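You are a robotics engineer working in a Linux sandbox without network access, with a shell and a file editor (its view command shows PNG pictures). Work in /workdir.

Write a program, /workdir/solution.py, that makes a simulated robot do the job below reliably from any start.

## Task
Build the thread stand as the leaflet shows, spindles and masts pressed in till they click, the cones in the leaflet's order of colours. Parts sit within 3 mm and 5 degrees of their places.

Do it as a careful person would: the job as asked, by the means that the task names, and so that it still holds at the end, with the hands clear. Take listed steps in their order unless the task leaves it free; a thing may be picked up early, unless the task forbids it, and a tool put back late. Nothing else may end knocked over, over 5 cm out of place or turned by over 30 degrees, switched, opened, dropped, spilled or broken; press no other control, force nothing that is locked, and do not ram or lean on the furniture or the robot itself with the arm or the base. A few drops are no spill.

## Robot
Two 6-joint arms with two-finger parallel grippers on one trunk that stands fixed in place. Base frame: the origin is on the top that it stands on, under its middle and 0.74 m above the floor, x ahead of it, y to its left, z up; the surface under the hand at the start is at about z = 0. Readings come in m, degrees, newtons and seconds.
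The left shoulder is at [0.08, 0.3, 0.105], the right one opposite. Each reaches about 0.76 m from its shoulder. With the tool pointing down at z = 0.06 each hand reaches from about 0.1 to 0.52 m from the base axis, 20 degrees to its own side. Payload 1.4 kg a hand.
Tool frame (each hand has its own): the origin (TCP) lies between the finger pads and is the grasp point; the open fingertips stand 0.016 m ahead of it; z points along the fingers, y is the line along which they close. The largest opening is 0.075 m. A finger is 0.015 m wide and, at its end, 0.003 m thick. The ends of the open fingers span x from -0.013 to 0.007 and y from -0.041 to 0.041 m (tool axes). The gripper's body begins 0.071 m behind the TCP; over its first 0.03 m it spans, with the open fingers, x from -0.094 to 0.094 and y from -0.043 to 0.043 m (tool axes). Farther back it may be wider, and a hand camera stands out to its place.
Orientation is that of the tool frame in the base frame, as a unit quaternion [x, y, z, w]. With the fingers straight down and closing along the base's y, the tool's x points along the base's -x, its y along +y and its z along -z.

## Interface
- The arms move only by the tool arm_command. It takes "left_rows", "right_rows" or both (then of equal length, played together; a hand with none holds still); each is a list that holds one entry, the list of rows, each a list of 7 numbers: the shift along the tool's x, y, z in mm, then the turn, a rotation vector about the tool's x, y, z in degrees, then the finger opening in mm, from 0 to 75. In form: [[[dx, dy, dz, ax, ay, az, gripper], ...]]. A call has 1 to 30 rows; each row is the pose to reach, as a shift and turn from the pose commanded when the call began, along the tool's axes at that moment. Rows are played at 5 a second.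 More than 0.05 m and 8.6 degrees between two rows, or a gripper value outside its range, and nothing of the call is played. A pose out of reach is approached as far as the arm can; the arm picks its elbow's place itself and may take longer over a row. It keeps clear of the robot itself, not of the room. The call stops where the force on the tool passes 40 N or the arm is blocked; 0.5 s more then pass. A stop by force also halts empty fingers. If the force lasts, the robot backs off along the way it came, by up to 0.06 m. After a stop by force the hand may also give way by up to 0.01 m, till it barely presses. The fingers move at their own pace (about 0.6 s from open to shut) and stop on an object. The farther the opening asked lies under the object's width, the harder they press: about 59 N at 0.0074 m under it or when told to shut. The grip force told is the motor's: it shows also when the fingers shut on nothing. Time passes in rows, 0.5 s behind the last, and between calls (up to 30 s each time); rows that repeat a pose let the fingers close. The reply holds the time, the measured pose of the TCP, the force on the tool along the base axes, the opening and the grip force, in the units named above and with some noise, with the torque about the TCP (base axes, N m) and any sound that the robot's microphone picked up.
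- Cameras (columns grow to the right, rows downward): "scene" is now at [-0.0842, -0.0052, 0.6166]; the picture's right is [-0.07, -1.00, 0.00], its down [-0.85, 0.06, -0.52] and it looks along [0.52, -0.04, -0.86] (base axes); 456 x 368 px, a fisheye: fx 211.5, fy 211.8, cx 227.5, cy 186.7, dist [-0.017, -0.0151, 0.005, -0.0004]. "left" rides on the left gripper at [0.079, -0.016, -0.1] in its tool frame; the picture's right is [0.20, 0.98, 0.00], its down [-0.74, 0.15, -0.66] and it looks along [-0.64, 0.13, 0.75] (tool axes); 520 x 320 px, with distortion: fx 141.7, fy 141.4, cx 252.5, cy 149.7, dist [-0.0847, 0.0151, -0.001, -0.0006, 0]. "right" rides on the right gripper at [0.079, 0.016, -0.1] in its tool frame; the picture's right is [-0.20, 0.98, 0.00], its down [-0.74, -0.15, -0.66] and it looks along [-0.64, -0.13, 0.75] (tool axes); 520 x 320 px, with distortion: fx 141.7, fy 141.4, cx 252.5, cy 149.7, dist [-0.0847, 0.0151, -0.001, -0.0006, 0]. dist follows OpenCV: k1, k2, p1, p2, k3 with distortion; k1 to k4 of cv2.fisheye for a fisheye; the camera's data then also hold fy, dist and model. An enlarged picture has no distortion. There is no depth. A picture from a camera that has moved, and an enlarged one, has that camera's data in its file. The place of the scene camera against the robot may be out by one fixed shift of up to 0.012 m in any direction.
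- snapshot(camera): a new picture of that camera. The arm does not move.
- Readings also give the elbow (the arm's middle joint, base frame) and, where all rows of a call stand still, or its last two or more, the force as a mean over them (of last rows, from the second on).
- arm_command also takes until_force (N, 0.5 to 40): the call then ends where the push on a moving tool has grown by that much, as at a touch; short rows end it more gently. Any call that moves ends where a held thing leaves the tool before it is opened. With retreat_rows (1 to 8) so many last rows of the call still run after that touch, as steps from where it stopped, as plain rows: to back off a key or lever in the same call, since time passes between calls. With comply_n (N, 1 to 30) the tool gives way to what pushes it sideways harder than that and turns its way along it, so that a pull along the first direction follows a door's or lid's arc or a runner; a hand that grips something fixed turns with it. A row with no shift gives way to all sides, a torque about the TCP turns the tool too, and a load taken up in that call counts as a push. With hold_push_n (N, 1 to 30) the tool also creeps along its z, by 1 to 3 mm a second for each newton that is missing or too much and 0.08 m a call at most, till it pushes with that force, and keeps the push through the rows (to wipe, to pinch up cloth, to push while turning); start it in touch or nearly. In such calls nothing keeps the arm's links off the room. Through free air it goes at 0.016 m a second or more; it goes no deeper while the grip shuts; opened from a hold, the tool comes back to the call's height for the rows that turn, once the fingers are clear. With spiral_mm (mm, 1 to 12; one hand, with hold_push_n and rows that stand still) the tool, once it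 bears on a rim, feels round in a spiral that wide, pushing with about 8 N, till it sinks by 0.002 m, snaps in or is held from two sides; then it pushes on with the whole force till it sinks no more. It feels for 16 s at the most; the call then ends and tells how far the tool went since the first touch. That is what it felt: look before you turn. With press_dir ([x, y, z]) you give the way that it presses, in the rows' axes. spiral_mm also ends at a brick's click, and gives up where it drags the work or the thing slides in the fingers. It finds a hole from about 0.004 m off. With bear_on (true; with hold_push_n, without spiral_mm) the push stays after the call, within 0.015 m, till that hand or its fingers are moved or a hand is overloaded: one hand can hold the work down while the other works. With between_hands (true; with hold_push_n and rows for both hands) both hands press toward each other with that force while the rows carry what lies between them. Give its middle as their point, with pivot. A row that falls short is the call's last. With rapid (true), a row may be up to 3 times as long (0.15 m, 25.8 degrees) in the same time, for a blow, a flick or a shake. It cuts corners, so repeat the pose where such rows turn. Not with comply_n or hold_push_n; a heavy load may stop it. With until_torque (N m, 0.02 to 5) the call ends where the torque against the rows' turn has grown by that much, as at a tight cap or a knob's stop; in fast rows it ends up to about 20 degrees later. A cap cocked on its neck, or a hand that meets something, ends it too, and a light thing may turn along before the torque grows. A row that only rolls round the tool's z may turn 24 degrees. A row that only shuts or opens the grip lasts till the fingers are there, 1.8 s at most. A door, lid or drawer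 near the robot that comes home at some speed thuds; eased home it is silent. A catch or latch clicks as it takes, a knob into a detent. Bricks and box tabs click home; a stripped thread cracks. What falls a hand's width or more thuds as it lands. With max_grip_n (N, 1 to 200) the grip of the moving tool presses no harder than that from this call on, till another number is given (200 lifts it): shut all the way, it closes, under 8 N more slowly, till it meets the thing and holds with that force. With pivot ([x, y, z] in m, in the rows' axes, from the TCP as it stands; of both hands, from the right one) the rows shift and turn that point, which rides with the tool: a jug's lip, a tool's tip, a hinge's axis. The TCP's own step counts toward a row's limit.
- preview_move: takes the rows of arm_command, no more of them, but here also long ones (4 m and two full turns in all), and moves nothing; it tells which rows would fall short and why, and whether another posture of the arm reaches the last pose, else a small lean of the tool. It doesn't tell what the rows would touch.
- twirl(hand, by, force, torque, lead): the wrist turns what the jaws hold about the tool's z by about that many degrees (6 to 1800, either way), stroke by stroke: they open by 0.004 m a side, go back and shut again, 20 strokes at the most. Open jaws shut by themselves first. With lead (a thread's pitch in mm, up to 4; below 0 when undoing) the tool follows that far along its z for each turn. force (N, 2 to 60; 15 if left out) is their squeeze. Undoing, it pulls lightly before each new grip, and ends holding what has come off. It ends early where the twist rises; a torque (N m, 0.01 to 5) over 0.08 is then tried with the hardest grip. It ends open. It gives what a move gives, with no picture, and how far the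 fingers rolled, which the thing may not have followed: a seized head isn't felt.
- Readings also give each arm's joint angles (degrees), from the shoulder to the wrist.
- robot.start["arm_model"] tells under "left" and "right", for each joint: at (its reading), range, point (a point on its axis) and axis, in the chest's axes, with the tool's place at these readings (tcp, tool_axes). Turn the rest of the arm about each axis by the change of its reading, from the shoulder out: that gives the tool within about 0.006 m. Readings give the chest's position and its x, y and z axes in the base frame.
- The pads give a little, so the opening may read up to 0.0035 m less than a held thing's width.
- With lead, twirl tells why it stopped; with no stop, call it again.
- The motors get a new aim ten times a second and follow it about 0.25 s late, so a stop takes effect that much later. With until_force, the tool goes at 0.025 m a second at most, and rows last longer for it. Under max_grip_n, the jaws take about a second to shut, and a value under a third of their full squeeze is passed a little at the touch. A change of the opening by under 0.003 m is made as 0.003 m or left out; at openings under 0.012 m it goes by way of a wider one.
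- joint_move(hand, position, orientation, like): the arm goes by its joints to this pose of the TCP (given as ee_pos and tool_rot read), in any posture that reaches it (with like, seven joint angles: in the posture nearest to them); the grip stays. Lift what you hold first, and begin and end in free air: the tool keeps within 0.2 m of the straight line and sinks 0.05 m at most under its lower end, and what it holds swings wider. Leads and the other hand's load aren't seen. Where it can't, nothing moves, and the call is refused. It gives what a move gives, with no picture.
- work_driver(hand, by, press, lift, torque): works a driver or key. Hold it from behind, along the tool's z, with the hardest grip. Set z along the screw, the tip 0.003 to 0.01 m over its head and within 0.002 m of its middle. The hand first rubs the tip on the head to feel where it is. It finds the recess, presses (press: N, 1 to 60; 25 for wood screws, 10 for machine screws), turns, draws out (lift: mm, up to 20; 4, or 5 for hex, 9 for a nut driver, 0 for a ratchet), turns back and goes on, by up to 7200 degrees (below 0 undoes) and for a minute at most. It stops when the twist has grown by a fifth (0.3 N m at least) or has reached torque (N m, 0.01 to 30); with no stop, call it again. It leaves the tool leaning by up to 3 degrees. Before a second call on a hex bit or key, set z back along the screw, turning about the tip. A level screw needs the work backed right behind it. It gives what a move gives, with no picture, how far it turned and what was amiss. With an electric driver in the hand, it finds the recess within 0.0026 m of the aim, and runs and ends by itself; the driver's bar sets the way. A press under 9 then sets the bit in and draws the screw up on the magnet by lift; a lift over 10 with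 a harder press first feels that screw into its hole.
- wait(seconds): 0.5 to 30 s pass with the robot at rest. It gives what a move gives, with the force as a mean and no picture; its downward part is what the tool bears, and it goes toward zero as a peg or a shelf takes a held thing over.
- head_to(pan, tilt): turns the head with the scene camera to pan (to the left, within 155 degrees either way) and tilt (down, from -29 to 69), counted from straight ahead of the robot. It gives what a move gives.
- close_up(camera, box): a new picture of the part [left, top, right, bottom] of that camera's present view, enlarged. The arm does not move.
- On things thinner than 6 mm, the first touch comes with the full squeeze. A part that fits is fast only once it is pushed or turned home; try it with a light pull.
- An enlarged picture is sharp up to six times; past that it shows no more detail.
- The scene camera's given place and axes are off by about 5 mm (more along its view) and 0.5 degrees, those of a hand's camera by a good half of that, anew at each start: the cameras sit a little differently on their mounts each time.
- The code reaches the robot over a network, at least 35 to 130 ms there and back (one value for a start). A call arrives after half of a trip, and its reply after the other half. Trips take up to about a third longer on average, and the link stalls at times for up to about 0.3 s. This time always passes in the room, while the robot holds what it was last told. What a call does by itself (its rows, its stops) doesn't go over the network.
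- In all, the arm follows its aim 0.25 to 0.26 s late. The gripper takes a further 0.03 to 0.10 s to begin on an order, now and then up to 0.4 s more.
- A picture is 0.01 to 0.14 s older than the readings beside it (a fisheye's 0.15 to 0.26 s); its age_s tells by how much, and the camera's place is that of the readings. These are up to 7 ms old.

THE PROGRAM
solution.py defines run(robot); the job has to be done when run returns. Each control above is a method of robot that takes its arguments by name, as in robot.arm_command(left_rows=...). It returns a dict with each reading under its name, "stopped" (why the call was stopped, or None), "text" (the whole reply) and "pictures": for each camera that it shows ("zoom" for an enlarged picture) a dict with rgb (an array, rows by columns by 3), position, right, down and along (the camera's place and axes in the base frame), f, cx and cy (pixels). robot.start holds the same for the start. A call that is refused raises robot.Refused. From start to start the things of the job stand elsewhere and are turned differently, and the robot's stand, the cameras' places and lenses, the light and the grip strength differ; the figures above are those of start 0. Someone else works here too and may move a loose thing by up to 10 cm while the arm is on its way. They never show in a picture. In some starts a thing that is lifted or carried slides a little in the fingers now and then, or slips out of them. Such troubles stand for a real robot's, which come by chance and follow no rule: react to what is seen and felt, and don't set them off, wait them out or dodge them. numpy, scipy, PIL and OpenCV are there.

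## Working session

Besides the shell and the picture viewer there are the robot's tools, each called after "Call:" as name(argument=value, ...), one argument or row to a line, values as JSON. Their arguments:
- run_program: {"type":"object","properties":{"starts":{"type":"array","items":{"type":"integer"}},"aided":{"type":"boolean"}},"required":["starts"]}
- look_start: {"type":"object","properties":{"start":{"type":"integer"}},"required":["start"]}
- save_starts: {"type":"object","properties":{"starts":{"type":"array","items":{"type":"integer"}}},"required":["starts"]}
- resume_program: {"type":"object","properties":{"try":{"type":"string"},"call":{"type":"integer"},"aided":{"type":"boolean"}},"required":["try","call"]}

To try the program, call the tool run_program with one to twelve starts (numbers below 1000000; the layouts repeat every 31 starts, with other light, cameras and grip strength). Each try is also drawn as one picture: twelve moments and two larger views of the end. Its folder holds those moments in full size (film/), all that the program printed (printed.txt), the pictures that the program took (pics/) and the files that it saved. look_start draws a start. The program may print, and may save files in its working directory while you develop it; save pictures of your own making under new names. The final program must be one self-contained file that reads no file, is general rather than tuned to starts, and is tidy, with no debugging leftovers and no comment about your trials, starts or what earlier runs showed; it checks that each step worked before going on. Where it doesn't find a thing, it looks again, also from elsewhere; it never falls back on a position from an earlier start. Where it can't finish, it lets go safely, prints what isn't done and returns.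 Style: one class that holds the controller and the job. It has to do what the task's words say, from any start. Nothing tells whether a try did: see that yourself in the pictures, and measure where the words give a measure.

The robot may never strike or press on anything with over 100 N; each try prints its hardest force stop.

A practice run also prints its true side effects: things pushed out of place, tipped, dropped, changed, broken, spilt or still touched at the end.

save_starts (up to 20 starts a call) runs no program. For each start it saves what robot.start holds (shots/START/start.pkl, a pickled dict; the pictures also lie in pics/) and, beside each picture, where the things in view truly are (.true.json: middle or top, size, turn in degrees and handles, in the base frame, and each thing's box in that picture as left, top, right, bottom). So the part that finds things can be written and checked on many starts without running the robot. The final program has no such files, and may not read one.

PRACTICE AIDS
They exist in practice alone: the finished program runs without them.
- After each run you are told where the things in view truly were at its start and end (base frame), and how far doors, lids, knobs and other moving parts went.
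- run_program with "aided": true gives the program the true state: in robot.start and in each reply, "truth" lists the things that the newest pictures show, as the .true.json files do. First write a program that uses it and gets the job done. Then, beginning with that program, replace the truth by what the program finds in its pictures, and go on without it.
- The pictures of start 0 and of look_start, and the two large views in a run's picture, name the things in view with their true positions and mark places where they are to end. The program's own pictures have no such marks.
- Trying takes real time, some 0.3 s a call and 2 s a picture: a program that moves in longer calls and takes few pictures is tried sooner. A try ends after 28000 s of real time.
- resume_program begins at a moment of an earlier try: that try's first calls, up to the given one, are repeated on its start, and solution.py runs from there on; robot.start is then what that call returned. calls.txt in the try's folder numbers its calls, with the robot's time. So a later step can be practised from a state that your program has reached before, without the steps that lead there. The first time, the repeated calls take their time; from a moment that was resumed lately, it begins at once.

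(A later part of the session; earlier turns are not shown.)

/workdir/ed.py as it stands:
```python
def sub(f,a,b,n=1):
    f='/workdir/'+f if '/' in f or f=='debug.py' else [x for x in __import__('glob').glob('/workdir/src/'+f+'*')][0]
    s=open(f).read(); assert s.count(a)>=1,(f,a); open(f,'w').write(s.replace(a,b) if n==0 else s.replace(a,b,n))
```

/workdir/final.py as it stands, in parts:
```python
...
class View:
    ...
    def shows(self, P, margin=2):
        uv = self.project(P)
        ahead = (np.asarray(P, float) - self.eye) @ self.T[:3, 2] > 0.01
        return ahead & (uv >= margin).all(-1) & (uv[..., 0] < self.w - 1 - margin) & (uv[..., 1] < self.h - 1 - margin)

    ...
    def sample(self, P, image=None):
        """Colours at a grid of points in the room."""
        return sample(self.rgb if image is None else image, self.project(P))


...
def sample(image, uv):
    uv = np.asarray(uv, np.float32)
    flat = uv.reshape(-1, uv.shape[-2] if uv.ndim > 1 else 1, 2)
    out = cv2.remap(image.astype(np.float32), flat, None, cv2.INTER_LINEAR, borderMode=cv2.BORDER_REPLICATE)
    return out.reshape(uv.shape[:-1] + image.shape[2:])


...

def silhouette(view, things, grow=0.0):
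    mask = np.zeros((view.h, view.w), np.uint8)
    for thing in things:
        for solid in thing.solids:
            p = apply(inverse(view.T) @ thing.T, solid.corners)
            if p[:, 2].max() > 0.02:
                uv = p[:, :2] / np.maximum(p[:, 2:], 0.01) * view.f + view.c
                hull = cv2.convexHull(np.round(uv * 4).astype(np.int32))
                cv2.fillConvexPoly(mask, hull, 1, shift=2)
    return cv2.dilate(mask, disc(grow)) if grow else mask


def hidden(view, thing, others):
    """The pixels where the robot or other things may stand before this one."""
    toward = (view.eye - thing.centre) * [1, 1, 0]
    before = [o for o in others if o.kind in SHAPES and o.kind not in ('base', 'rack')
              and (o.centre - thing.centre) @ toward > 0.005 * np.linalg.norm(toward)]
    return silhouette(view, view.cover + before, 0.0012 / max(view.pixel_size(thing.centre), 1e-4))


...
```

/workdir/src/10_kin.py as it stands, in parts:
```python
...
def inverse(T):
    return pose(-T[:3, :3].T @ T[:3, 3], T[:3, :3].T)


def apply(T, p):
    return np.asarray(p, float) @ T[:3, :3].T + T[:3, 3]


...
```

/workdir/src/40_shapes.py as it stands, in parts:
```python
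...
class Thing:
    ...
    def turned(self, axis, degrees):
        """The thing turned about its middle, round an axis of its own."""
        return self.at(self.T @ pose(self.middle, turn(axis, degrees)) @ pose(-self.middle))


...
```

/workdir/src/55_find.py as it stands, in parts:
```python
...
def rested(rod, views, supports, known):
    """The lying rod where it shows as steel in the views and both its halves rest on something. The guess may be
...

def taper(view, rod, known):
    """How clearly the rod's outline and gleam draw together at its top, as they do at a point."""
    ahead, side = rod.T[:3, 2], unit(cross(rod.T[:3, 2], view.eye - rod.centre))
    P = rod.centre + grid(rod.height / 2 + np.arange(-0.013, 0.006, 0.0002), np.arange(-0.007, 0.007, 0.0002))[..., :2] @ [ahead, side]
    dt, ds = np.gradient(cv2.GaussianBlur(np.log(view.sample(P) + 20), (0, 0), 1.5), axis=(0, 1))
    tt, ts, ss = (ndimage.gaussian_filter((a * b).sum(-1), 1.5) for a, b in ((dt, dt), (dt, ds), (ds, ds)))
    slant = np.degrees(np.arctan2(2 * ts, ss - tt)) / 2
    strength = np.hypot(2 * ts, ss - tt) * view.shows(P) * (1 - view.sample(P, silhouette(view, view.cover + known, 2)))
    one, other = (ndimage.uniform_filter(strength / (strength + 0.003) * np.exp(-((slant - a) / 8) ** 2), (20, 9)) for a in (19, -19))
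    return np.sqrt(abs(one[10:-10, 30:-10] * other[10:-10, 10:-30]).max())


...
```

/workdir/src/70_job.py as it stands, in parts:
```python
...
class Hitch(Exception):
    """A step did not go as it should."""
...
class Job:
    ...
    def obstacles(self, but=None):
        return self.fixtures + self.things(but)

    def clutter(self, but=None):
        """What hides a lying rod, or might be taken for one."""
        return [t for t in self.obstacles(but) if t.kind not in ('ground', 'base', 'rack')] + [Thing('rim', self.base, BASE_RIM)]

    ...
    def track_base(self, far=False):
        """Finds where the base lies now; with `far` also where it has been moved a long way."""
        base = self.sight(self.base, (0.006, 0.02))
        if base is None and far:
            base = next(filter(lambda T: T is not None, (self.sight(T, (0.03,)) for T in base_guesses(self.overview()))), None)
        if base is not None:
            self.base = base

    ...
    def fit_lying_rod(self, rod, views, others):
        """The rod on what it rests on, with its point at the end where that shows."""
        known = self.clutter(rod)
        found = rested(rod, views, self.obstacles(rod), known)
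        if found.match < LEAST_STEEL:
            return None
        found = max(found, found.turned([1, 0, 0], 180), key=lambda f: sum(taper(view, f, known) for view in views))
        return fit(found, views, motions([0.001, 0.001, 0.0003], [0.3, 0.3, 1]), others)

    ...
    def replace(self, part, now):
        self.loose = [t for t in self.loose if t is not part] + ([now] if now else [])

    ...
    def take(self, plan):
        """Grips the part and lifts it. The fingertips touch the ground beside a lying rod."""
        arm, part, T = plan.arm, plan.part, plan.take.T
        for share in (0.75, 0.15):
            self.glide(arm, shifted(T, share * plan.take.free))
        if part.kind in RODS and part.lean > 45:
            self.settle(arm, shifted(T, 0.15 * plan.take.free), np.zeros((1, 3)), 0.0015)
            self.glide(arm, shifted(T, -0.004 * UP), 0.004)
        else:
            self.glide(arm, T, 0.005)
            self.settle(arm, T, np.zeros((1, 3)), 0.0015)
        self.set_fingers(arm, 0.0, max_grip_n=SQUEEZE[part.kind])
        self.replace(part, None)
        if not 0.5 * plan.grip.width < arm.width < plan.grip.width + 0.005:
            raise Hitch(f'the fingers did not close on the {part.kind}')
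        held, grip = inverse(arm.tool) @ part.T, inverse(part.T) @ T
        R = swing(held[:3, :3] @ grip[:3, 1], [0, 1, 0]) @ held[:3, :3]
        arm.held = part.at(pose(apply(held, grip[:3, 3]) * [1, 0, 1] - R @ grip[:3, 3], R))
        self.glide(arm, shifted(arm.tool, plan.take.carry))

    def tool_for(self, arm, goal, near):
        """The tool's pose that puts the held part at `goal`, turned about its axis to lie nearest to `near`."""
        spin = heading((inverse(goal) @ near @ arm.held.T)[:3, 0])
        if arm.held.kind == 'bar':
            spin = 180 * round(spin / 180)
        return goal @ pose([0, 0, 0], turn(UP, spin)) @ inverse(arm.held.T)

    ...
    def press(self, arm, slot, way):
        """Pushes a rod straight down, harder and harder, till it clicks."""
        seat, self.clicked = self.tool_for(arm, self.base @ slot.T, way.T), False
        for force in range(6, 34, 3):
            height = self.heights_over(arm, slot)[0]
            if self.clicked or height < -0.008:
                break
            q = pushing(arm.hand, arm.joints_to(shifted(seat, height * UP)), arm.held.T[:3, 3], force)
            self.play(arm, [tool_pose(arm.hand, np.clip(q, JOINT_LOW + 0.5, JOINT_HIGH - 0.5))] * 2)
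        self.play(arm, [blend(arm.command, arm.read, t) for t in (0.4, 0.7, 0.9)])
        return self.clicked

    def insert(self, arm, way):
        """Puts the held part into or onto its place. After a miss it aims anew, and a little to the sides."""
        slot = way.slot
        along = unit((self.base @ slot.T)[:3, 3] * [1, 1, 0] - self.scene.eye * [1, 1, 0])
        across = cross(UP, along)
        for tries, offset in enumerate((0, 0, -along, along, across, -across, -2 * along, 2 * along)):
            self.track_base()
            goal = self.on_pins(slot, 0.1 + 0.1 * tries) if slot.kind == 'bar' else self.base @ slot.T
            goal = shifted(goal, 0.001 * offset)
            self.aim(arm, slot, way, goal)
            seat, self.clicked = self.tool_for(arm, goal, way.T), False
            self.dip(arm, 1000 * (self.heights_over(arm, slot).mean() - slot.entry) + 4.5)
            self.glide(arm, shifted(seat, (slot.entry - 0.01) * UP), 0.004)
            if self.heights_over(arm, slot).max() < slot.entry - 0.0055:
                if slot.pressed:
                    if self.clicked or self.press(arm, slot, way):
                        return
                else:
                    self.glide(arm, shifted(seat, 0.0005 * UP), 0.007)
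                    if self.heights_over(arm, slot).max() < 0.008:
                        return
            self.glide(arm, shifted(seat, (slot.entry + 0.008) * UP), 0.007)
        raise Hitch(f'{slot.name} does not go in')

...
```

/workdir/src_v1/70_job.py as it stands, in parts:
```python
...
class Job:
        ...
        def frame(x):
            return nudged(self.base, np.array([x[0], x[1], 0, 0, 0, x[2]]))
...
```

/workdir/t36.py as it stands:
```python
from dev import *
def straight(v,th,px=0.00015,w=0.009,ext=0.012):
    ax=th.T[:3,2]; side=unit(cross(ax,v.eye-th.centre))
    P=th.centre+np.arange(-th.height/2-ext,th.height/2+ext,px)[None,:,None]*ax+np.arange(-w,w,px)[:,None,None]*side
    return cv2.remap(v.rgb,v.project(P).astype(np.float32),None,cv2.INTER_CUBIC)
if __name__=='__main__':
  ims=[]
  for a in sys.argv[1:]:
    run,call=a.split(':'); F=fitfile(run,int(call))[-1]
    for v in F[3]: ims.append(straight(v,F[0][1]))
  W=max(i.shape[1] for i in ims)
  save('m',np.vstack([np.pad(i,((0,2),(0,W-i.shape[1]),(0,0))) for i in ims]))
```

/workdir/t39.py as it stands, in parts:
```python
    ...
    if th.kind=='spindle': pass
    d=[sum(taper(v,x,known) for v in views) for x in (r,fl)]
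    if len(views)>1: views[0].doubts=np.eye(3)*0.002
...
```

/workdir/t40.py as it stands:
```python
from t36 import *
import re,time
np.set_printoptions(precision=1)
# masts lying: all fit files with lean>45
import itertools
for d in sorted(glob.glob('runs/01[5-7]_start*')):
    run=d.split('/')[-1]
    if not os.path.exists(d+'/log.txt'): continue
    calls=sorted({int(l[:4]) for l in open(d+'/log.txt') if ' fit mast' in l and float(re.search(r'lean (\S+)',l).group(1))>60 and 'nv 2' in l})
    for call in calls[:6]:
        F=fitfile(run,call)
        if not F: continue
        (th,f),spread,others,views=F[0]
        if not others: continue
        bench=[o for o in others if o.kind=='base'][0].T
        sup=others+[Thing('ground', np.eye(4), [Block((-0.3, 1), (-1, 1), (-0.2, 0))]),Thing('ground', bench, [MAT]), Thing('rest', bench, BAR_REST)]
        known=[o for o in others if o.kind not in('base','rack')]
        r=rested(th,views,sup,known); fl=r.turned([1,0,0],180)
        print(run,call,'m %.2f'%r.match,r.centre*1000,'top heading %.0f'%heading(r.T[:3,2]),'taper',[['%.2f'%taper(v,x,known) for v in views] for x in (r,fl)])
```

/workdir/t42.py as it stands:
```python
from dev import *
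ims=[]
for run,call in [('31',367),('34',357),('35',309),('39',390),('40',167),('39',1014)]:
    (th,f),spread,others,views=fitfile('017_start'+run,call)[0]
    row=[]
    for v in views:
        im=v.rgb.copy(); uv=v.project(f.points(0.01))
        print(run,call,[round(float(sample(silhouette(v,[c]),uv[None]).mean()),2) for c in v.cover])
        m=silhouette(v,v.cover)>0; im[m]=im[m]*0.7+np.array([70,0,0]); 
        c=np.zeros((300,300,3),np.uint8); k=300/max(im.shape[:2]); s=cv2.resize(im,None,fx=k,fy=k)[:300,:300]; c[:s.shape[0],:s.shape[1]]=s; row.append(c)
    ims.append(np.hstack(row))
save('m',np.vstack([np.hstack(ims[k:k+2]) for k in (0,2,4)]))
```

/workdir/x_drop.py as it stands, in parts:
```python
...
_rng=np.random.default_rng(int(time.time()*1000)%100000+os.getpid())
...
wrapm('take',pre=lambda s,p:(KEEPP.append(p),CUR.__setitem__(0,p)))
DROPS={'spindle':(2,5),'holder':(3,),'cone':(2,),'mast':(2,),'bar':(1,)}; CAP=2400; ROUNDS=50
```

View /workdir/view/m.png

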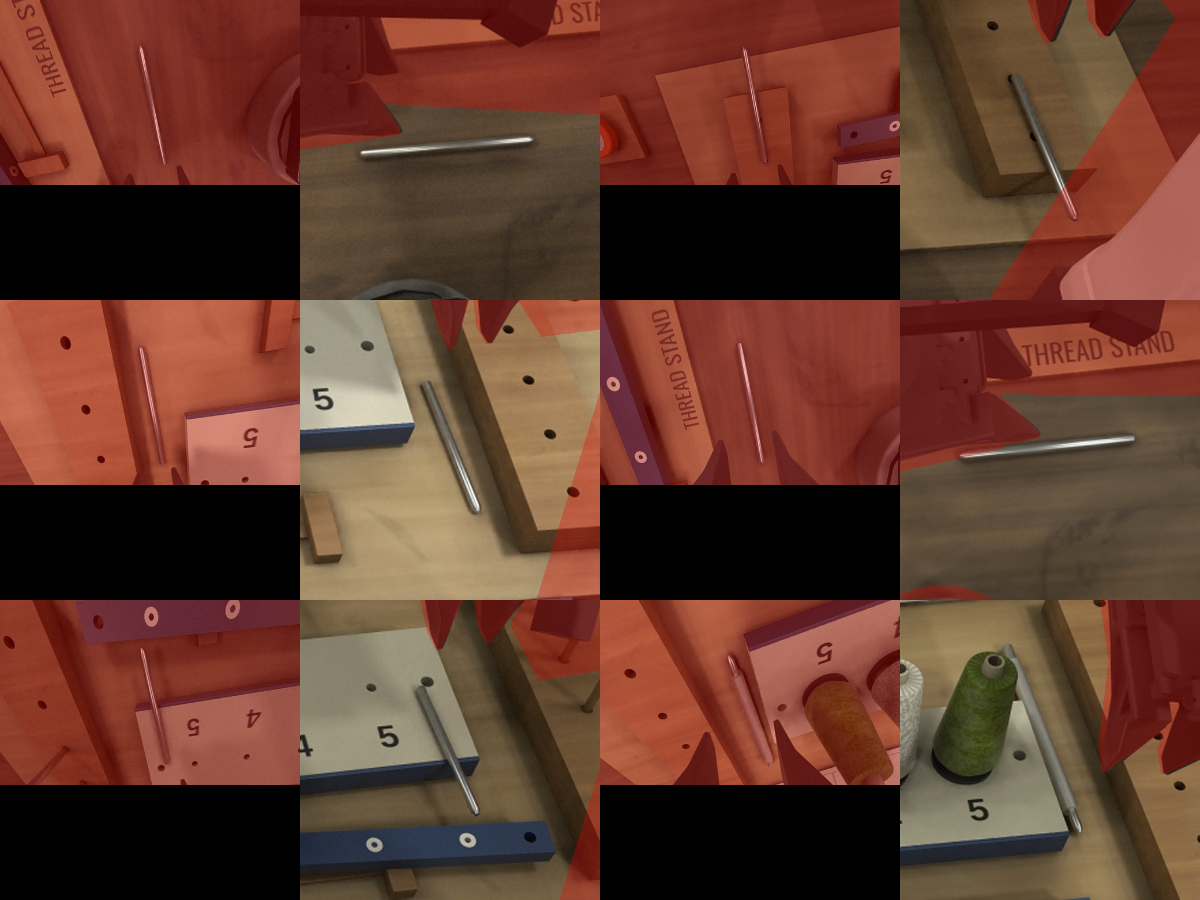

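```bash
cd /workdir && python3 - <<'E'
from ed import sub
sub('50','''            p = apply(inverse(view.T) @ thing.T, solid.corners)
            if p[:, 2].max() > 0.02:
                uv = p[:, :2] / np.maximum(p[:, 2:], 0.01) * view.f + view.c
                hull = cv2.convexHull(np.round(uv * 4).astype(np.int32))
                cv2.fillConvexPoly(mask, hull, 1, shift=2)
''','''            p = before_lens(apply(inverse(view.T) @ thing.T, solid.corners))
            if len(p):
                uv = p[:, :2] / p[:, 2:] * view.f + view.c
                cv2.fillConvexPoly(mask, cv2.convexHull(np.round(uv * 4).astype(np.int32)), 1, shift=2)
''')
sub('50','''def silhouette(view''','''def before_lens(corners, near=0.02):
    """Points that span what lies before the camera of a convex solid, given in the camera's frame."""
    ahead, behind = corners[corners[:, 2] > near, None], corners[corners[:, 2] <= near]
    cuts = ahead + (behind - ahead) * (ahead[..., 2:] - near) / (ahead - behind)[..., 2:]
    return np.vstack([ahead[:, 0], cuts.reshape(-1, 3)])


def silhouette(view''')
sub('55',"(1 - view.sample(P, silhouette(view, view.cover + known, 2)))","(1 - view.sample(P, hidden(view, rod, others)))")
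sub('55',"def taper(view, rod, known):","def taper(view, rod, others):")
sub('70',"taper(view, f, known)","taper(view, f, others)")
sub('70','''        known = self.clutter(rod)
        found = rested(rod, views, self.obstacles(rod), known)''','''        found = rested(rod, views, self.obstacles(rod), self.clutter(rod))''')
sub('./t39.py',"taper(v,x,known)","taper(v,x,others)")
E
python3 t39.py; python3 t40.py;  python3 t42.py | head -4
```

```text
   fit [-0.5 -0.1  0.1] drift [ 1.4 -0.8  1.3] 0.69 32 293 spindle 0.4s old [ 2.4  1.4 -4.6] new [-0.   0.5  0. ] z 9.0 lean 90.0 m 0.82 dir 0.14 0.22
   fit [-0.3  0.2  0. ] drift [2.4 0.  0.1] 0.64 32 289 spindle 0.4s old [ 4.8  3.4 -6.1] new [0.3 0.2 0.1] z 9.1 lean 89.9 m 0.83 dir 0.13 0.58
   fit [-2.3  0.1 -0.1] drift [-0.4 -1.  -0.3] 0.64 31 367 spindle 0.3s old [-3.4  2.9  3.1] new [-0.7  0.8  0. ] z 3.0 lean 90.0 m 0.89 dir 0.16 0.49
   fit [-4.2  2.4  0.1] drift [ 1.8 -1.6  1.2] 0.65 31 300 spindle 0.4s old [ 0.2 -2.1 -1. ] new [-4.5  2.7  0. ] z 33.0 lean 90.0 m 0.59 dir 0.20 0.44
   fit [-0.7 -0.7  0.2] drift [ 0.2  2.9 -1. ] 0.63 34 357 spindle 0.3s old [-1.8  0.6  2.5] new [-1.6 -0.1  0.2] z 39.1 lean 89.6 m 0.89 dir 0.28 0.25
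   fit [-2.1  0.3  0.1] drift [ 0.5  1.8 -0.8] 0.76 35 309 spindle 0.3s old [-0.5  1.2  1.7] new [-1.3  0.3  0.1] z 9.0 lean 90.0 m 0.76 dir 0.14 0.57
   fit [nan nan nan] drift [ 0.5 -0.2 -0.9] 0.64 37 259 spindle 0.4s old [nan nan nan] new [nan nan nan] z 33.0 lean 90.0 m 0.70 dir 0.20 0.40
   fit [-1.  -1.  -0.6] drift [ 0.2 -1.5 -0.9] 0.59 39 345 spindle 0.4s old [-0.1 -2.2 -7.6] new [-0.2 -0.2 -0.6] z 25.4 lean 70.2 m 0.81 dir 0.39 0.13
   fit [-2.7 -1.8  0.1] drift [ 3.3 -0.2  1.7] 0.65 39 390 spindle 0.3s old [-2.5 -0.1 -0.6] new [-1.4 -0.9  0.1] z 3.0 lean 90.1 m 0.88 dir 0.17 0.20
   fit [-0.4 -0.1  0.1] drift [-0.5  1.1 -0.6] 0.64 44 165 spindle 0.3s old [ 1.1 -0.  -2. ] new [-0.7  0.3 -0. ] z 33.0 lean 90.0 m 0.70 dir 0.22 0.35
   fit [ 0.7 -1.3  0. ] drift [-0.3 -0.1 -1.6] 0.59 46 314 spindle 0.3s old [ 1.5 -2.1 -0.4] new [ 0.6 -1.1  0. ] z 39.0 lean 90.0 m 0.86 dir 0.17 0.63
   fit [0.2 0.3 0. ] drift [ 0.8 -0.8  0.6] 0.69 47 153 spindle 0.3s old [ 2.4  1.1 -1.8] new [0.5 0.9 0.1] z 33.0 lean 90.1 m 0.69 dir 0.11 0.46
   fit [-1.7  0.1  0. ] drift [ 1.7  0.3 -2.3] 0.68 40 167 spindle 0.4s old [ 2.1  0.  -0.8] new [-2.2  0.2  0. ] z 33.0 lean 90.0 m 0.63 dir 0.14 0.67
   fit [-2.1  1.2 -0.2] drift [ 2.6 -1.1  0.5] 0.62 40 338 spindle 0.3s old [-0.2 -0.3  3. ] new [-0.6  1.  -0. ] z 3.0 lean 90.0 m 0.88 dir 0.16 0.50
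   fit [-1.4  1.5 -0.1] drift [ 2.9 -0.1 -2.1] 0.61 40 378 spindle 0.3s old [-2.3  1.9  2.4] new [-0.8  1.1 -0. ] z 3.0 lean 90.0 m 0.86 dir 0.17 0.53
   fit [nan nan nan] drift [1.7 3.9 1.5] 0.60 39 995 mast 0.5s old [nan nan nan] new [nan nan nan] z 11.5 lean 90.0 m 0.74 dir 0.09 0.51
   fit [nan nan nan] drift [3.6 1.1 1. ] 0.56 39 1014 mast 0.5s old [nan nan nan] new [nan nan nan] z 11.5 lean 90.0 m 0.74 dir 0.63 0.14
   fit [nan nan nan] drift [ 0.4  3.8 -0.5] 0.60 39 1051 mast 0.5s old [nan nan nan] new [nan nan nan] z 11.5 lean 90.0 m 0.76 dir 0.09 0.54
017_start39 995 m 0.77 [ 380.1 -287.1   11.6] top heading 3 taper [['0.05', '0.05'], ['0.22', '0.29']]
017_start39 1014 m 0.75 [ 377.8 -286.9   11.6] top heading -177 taper [['0.34', '0.27'], ['0.08', '0.03']]
017_start39 1018 m 0.75 [ 378.7 -286.8   11.5] top heading -177 taper [['0.32', '0.33'], ['0.08', '0.05']]
017_start39 1051 m 0.76 [ 380.8 -287.2   11.5] top heading 3 taper [['0.08', '0.06'], ['0.25', '0.28']]
017_start39 1084 m 0.76 [ 380.  -287.2   11.5] top heading 3 taper [['0.05', '0.06'], ['0.29', '0.30']]
017_start39 1103 m 0.78 [ 379.8 -286.8   11.5] top heading -177 taper [['0.30', '0.27'], ['0.08', '0.06']]
31 367 [0.0, 0.0, 0.0, 0.0, 0.0, 0.0, 0.0, 0.0, 0.0, 0.0]
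31 367 [0.0, 0.0, 0.0, 0.0, 0.0, 0.0, 0.0, 0.0, 0.0, 0.0, 0.0, 0.0]
34 357 [0.0, 0.0, 0.0, 0.0, 0.0, 0.0, 0.0, 0.0, 0.0, 0.0]
34 357 [0.0, 0.0, 0.0, 0.0, 0.3, 0.0, 0.0, 0.0, 0.0, 0.0, 0.0, 0.0]
```

```bash
cd /workdir && python3 - <<'E'
from ed import sub
sub('55',"""    strength = np.hypot(2 * ts, ss - tt) * view.shows(P) * (1 - view.sample(P, hidden(view, rod, others)))
""","""    windings = view.sample(P, silhouette(view, [t for t in others if t.kind == 'cone'], 2))
    strength = np.hypot(2 * ts, ss - tt) * view.shows(P) * (1 - windings)
""")
E
python3 t39.py | sed 's/.*drift [^]]*\]//'
```

```text
 0.69 32 293 spindle 0.4s old [ 2.4  1.4 -4.6] new [-0.   0.5  0. ] z 9.0 lean 90.0 m 0.82 dir 0.18 0.39
 0.64 32 289 spindle 0.4s old [ 4.8  3.4 -6.1] new [0.3 0.2 0.1] z 9.1 lean 89.9 m 0.83 dir 0.13 0.58
 0.64 31 367 spindle 0.3s old [-3.4  2.9  3.1] new [-0.7  0.8  0. ] z 3.0 lean 90.0 m 0.89 dir 0.16 0.49
 0.65 31 300 spindle 0.4s old [ 0.2 -2.1 -1. ] new [-4.5  2.7  0. ] z 33.0 lean 90.0 m 0.59 dir 0.20 0.44
 0.62 34 357 spindle 0.3s old [-1.8  0.6  2.5] new [-1.6 -0.1  0.2] z 39.1 lean 89.6 m 0.89 dir 0.28 0.66
 0.76 35 309 spindle 0.3s old [-0.5  1.2  1.7] new [-1.3  0.3  0.1] z 9.0 lean 90.0 m 0.76 dir 0.14 0.57
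 0.64 37 259 spindle 0.4s old [nan nan nan] new [nan nan nan] z 33.0 lean 90.0 m 0.70 dir 0.20 0.40
 0.59 39 345 spindle 0.4s old [-0.1 -2.2 -7.6] new [-0.2 -0.2 -0.6] z 25.4 lean 70.2 m 0.81 dir 0.39 0.13
 0.65 39 390 spindle 0.3s old [-2.5 -0.1 -0.6] new [-1.4 -0.9  0.1] z 3.0 lean 90.1 m 0.88 dir 0.38 0.20
 0.64 44 165 spindle 0.3s old [ 1.1 -0.  -2. ] new [-0.7  0.3 -0. ] z 33.0 lean 90.0 m 0.70 dir 0.22 0.35
 0.59 46 314 spindle 0.3s old [ 1.5 -2.1 -0.4] new [ 0.6 -1.1  0. ] z 39.0 lean 90.0 m 0.86 dir 0.17 0.63
 0.69 47 153 spindle 0.4s old [ 2.4  1.1 -1.8] new [0.5 0.9 0.1] z 33.0 lean 90.1 m 0.69 dir 0.11 0.46
 0.68 40 167 spindle 0.4s old [ 2.1  0.  -0.8] new [-2.2  0.2  0. ] z 33.0 lean 90.0 m 0.63 dir 0.14 0.70
 0.62 40 338 spindle 0.3s old [-0.2 -0.3  3. ] new [-0.6  1.  -0. ] z 3.0 lean 90.0 m 0.88 dir 0.16 0.50
 0.61 40 378 spindle 0.3s old [-2.3  1.9  2.4] new [-0.8  1.1 -0. ] z 3.0 lean 90.0 m 0.86 dir 0.17 0.53
 0.60 39 995 mast 0.5s old [nan nan nan] new [nan nan nan] z 11.5 lean 90.0 m 0.74 dir 0.09 0.51
 0.56 39 1014 mast 0.5s old [nan nan nan] new [nan nan nan] z 11.5 lean 90.0 m 0.74 dir 0.63 0.14
 0.60 39 1051 mast 0.5s old [nan nan nan] new [nan nan nan] z 11.5 lean 90.0 m 0.76 dir 0.09 0.54
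```

```bash
cd /workdir && cat src/35_arm.py | sed -n 1,75p
```

```text
# ---------------------------------------------------------------- what is known of an arm

def joint_twists(points, axes, at):
    """Columns: motion of the point `at` and turn of the tool for one radian of each joint."""
    return np.vstack([np.cross(axes, at - points).T, axes.T])


def posture(hand, T, angles):
    """The six joint angles that agree best with the rounded readings of the tool's pose and of the joints."""
    q = (np.delete(angles, 2) - [0, 0, 0, 0, 90, 0]) * [-SIDE[hand], 1, 1, 1, SIDE[hand], -SIDE[hand]]
    tool, points, axes = arm_chain(hand, q)
    weights = np.repeat([700.0, 50.0], 3)
    J = np.radians(joint_twists(points, axes, tool[:3, 3])) * weights[:, None]
    return q + np.linalg.solve(J.T @ J + np.eye(6), J.T @ (difference(T, tool) * weights))


class ArmState:
    """Command, reading and calibration of one arm.

    The readings come from the motors. A Kalman filter learns from sightings of the base how the hand
    truly lies: joint offsets, sag under gravity, play, and a local rest that fades as the arm moves on.
    """
    DEGREE = np.pi / 180
    SPREAD = np.r_[np.array([0.7, 0.7, 1.2, 2.5, 1.5, 1.5]) * DEGREE,
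                   np.array([0.05, 0.3, 0.2, 0.5, 0.8, 0.1]) * DEGREE,
                   np.full(6, 0.04 * DEGREE), np.full(6, 0.012),
                   np.full(3, 0.003), np.full(3, 0.4 * DEGREE), np.full(3, 0.008), np.full(3, 0.6 * DEGREE),
                   np.full(3, 0.002), np.full(3, 0.25 * DEGREE),
                   np.full(3, 0.0007), np.full(3, 0.15 * DEGREE)]
    LOCAL = np.s_[-6:]
    PLAY = np.array([0.12, 0.05, 0.02, 0.02, 0.07, 0.05]) * DEGREE
    MIDDLE = np.array([0.0, 20.0, 80.0, 45.0, 0.0, 0.0])

    def __init__(self, hand, start):
        self.hand = hand
        self.sense = np.zeros(6)
        self.q = None
        self.x = np.zeros(len(self.SPREAD))
        self.x[12:18] = -self.PLAY
        self.P = np.diag(self.SPREAD ** 2)
        self.update(start)
        self.command = self.read.copy()
        self.lens = start['pictures'][hand]
        self.given_mount = inverse(self.read) @ camera_pose(self.lens)
        self.mount = self.given_mount.copy()
        self.opening = self.loose_opening = 0.075
        self.held, self.white, self.shunned, self.failures = None, None, [], 0
        self.in_step, self.halted = True, False

    def update(self, reply):
        hand = self.hand
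        read = pose(reply[hand + '_ee_pos'], Rot.from_quat(reply[hand + '_tool_rot']).as_matrix())
        q = posture(hand, read, reply[hand + '_joint angles'])
        self.read, self.width = tool_pose(hand, q), reply[hand + '_gripper_width']
        if self.q is not None:
            step = q - self.q
            self.sense = np.clip(self.sense + np.sign(step) * np.maximum(abs(step) - 0.06, 0) / 0.15, -1, 1)
            keep = np.exp(-np.linalg.norm(step) / 25.0)
            self.x[self.LOCAL] *= keep
            self.P[self.LOCAL] *= keep
            self.P[:, self.LOCAL] *= keep
            self.P[self.LOCAL, self.LOCAL] += np.diag(self.SPREAD[self.LOCAL] ** 2 * (1 - keep ** 2))
        self.q = q

    def camera_at(self, q):
        """True pose of the hand's camera at these joint readings, and its change with each state."""
        T, points, axes = arm_chain(self.hand, q)
        masses = np.array([[0, 0, 0], (points[1] + points[2]) / 2, (points[2] + points[3]) / 2,
                           (points[3] + points[4]) / 2, points[4], apply(T, [-0.04, 0, -0.09])])
        weights = np.array([0, 13.7, 9.8, 4.4, 3.9, 5.9])
        load = np.array([-cross(weights[j:] @ (masses[j:] - points[j]), UP) @ axes[j] for j in range(6)])
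        causes = np.hstack([np.diag(v) for v in (np.ones(6), load - [0, 6, 5, 0.5, 0, 0], self.sense,
                                                 np.radians(q - self.MIDDLE))])
```

```bash
cd /workdir && python3 - <<'E'
from ed import sub
sub('35',"""        self.held, self.white, self.shunned, self.failures = None, None, [], 0
""","""        self.held, self.white, self.shunned = None, None, []
        self.failures = self.presses = 0
""")
sub('70',"""        seat, self.clicked = self.tool_for(arm, self.base @ slot.T, way.T), False
        for force in range(6, 34, 3):""","""        seat, self.clicked = self.tool_for(arm, self.base @ slot.T, way.T), False
        arm.presses += 1
        for force in range(6, 34, 3):""")
sub('70',"""            self.track_base()
            goal = self.on_pins""","""            if arm.presses > 1:
                arm.held, arm.presses = arm.held.turned([1, 0, 0], 180), 0
                raise Hitch(f'{slot.name} does not click, so it may be upside down')
            self.track_base()
            goal = self.on_pins""")
sub('70',"""        self.replace(part, None)
        if not 0.5""","""        self.replace(part, None)
        arm.presses = 0
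        if not 0.5""")
sub('./x_drop.py',"DROPS={'spindle':(2,5),'holder':(3,),'cone':(2,),'mast':(2,),'bar':(1,)};","DROPS={k:(int(_rng.integers(1,n+1)),) for k,n,p in (('spindle',5,0.8),('holder',5,0.3),('cone',5,0.4),('mast',2,0.6),('bar',1,0.5)) if _rng.random()<p};")
E
sed -n 75,175p src/35_arm.py; sh mk.sh x_drop.py; cat rep.py rep2.py
```

```text
        causes = np.hstack([np.diag(v) for v in (np.ones(6), load - [0, 6, 5, 0.5, 0, 0], self.sense,
                                                 np.radians(q - self.MIDDLE))])
        T, points, axes = arm_chain(self.hand, q + np.degrees(causes @ self.x[:24]))
        camera = T @ self.given_mount
        eye, R, still = camera[:3, 3], T[:3, :3], np.zeros((3, 3))
        links = np.diff(points[1:5], axis=0)
        links /= np.linalg.norm(links, axis=1, keepdims=True)
        rest = np.hstack([np.vstack([R, still]), np.vstack([still, R]), np.vstack([np.eye(3), still]),
                          joint_twists(points[[0, 0, 0]], np.eye(3), eye), np.vstack([links.T, still]),
                          joint_twists(points[1:4], links, eye), np.eye(6)])
        return nudged(camera, rest @ self.x[24:]), np.hstack([joint_twists(points, axes, eye) @ causes, rest])

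    def tool_at(self, q):
        return self.camera_at(q)[0] @ inverse(self.mount)

    @property
    def tool(self):
        """Where the tool truly is."""
        return self.tool_at(self.q)

    def reading_for(self, T):
        """The pose that the readings show when the tool truly is at T."""
        guess = T
        for _ in range(3):
            q = joints_for(self.hand, guess)
            guess = T @ inverse(self.tool_at(q)) @ tool_pose(self.hand, q)
        return guess

    def joints_to(self, T):
        """The joint readings at which the tool truly is at T, or the nearest within reach."""
        return np.clip(joints_for(self.hand, self.reading_for(T)), JOINT_LOW + 1, JOINT_HIGH - 1)

    def joints_of(self, picture):
        return joints_for(self.hand, camera_pose(picture) @ inverse(self.given_mount))

    def carried(self, point):
        """How a point that rides with the hand moves with each state."""
        camera, H = self.camera_at(self.q)
        return np.hstack([np.eye(3), np.cross(np.eye(3), point - camera[:3, 3]).T]) @ H

    def doubts(self, point, least=0.0):
        """Three shifts, of one deviation each, by which the hand's idea of a point may be out."""
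        G = self.carried(point)
        return np.linalg.cholesky(G @ self.P @ G.T + least ** 2 * np.eye(3)).T

    def adjust(self, point, shift, least=0.0):
        """Takes in that the hand, at this point, truly lies shifted. Gives the part of the shift that is not believed."""
        G = self.carried(point)
        step = self.P @ G.T @ np.linalg.solve(G @ self.P @ G.T + least ** 2 * np.eye(3), shift)
        self.x = self.x + step
        return shift - G @ step

    def forget(self):
        self.P = self.P + np.diag(self.SPREAD ** 2)

    def learn(self, q, seen, information):
        """Takes in a camera pose seen at the joint readings q, unless it is past belief."""
        noise = np.linalg.inv(information + np.diag([1e2] * 3 + [1e1] * 3)) + np.diag([1e-4] * 3 + [3e-4] * 3) ** 2
        before = self.x.copy()
        for _ in range(3):
            camera, H = self.camera_at(q)
            trust = np.linalg.inv(H @ self.P @ H.T + noise)
            gain, miss = self.P @ H.T @ trust, difference(seen, camera) + H @ (self.x - before)
            self.x = before + gain @ miss
        self.surprise = miss @ trust @ miss
        if self.surprise > 80:
            self.x = before
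            return False
        self.P = self.P - gain @ H @ self.P
        self.P = (self.P + self.P.T) / 2
        return True


FINGERTIP = np.array([0.005, 0.0012, 0.015])


def fingertips(width):
    return FINGERTIP * [[1, -1, 1], [1, 1, 1]] + [[0, -width / 2, 0], [0, width / 2, 0]]


def mount_from_fingertips(view, width):
    """The camera's pose in the tool frame, from the two dark fingertips before a light ground."""
    grey = cv2.GaussianBlur(view.rgb.astype(np.float32).mean(-1), (0, 0), 1.0)
    tips, seen = fingertips(width), []
    for tip in tips:
        pixel = view.pixel_size(tip)
        at, behind = view.project(np.array([tip, tip - [0, 0, 0.012]]))
        if not view.shows(np.array([tip]))[0]:
            return None
        rows, cols = np.indices(grey.shape)
        near = np.hypot(cols - at[0], rows - at[1]) < 0.014 / pixel
        finger, ground = np.percentile(grey[near], [2, 70])
        if finger > 0.65 * ground:
            return None
        labels, _ = ndimage.label(near & (grey < 0.65 * finger + 0.35 * ground))
        points = np.argwhere(labels == np.bincount(labels[labels > 0]).argmax())[:, ::-1]
        ahead = points @ unit(at - behind)
        seen.append(points[ahead > ahead.max() - 0.0006 / pixel].mean(0))
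    fit = least_squares(lambda d: (view.project(tips - d) - seen).ravel(), np.zeros(3), x_scale=0.001)
    if np.linalg.norm(fit.x) > 0.012 or abs(fit.fun).max() * pixel > 0.001:
        return None
2162 final.py
"""short report of a run: python3 rep.py 014 [starts]"""
import sys,glob,re
for d in sorted(glob.glob(f'/workdir/runs/{sys.argv[1]}_start*'),key=lambda d:int(d.split('start')[-1])):
    s=d.split('start')[-1]
    if len(sys.argv)>2 and s not in sys.argv[2].split(','): continue
    L=open(d+'/log.txt').read().split('\n'); out=[]; aims={}; last=None
    for l in L:
        if 'AIM' in l: k=l.split('AIM ')[1]; aims[k]=aims.get(k,0)+1
        elif '===' in l:
            last=l
            if re.search(r'lean (4[5-9]|[5-9]\d|1\d\d) ',l) or 'free' in l or float(re.search(r'cost ([\d.]+)',l).group(1))>9: out.append(l); last=None
        elif 'PRINT' in l and 'is built' not in l or 'Error' in l or 'TEXT' in l and ('snap' not in l or 'thud' in l) and 'reach' not in l and 'left the tool' not in l:
            if last: out.append(last); last=None
            out.append(l)
    print('---',s,'aims',{k:v for k,v in aims.items() if v>1})
    for l in out[:24]: print(re.sub(r'\s+',' ',l.replace('a free place','free').replace('trying again:','').replace('PRINT','!').replace('. ',' ').replace('.]',']').replace('=== ',''))[:175])
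"""events of a run: python3 rep2.py 017 start [from] [to]"""
import sys,re
L=open(f'/workdir/runs/{sys.argv[1]}_start{sys.argv[2]}/log.txt').read().split('\n')
a=int(sys.argv[3]) if len(sys.argv)>3 else 0; b=int(sys.argv[4]) if len(sys.argv)>4 else 99999
pat=sys.argv[5] if len(sys.argv)>5 else r'===|PRINT|found (spindle|mast)'
for l in L:
    if l[:4].strip().isdigit() and a<=int(l[:4])<=b and re.search(pat,l):
        print(re.sub(r'\s+',' ',l.replace('a free place','free').replace('trying again:','').replace('PRINT','!').replace('. ',' ').replace('.]',']').replace('=== ','').replace(' steel',''))[:165])
```

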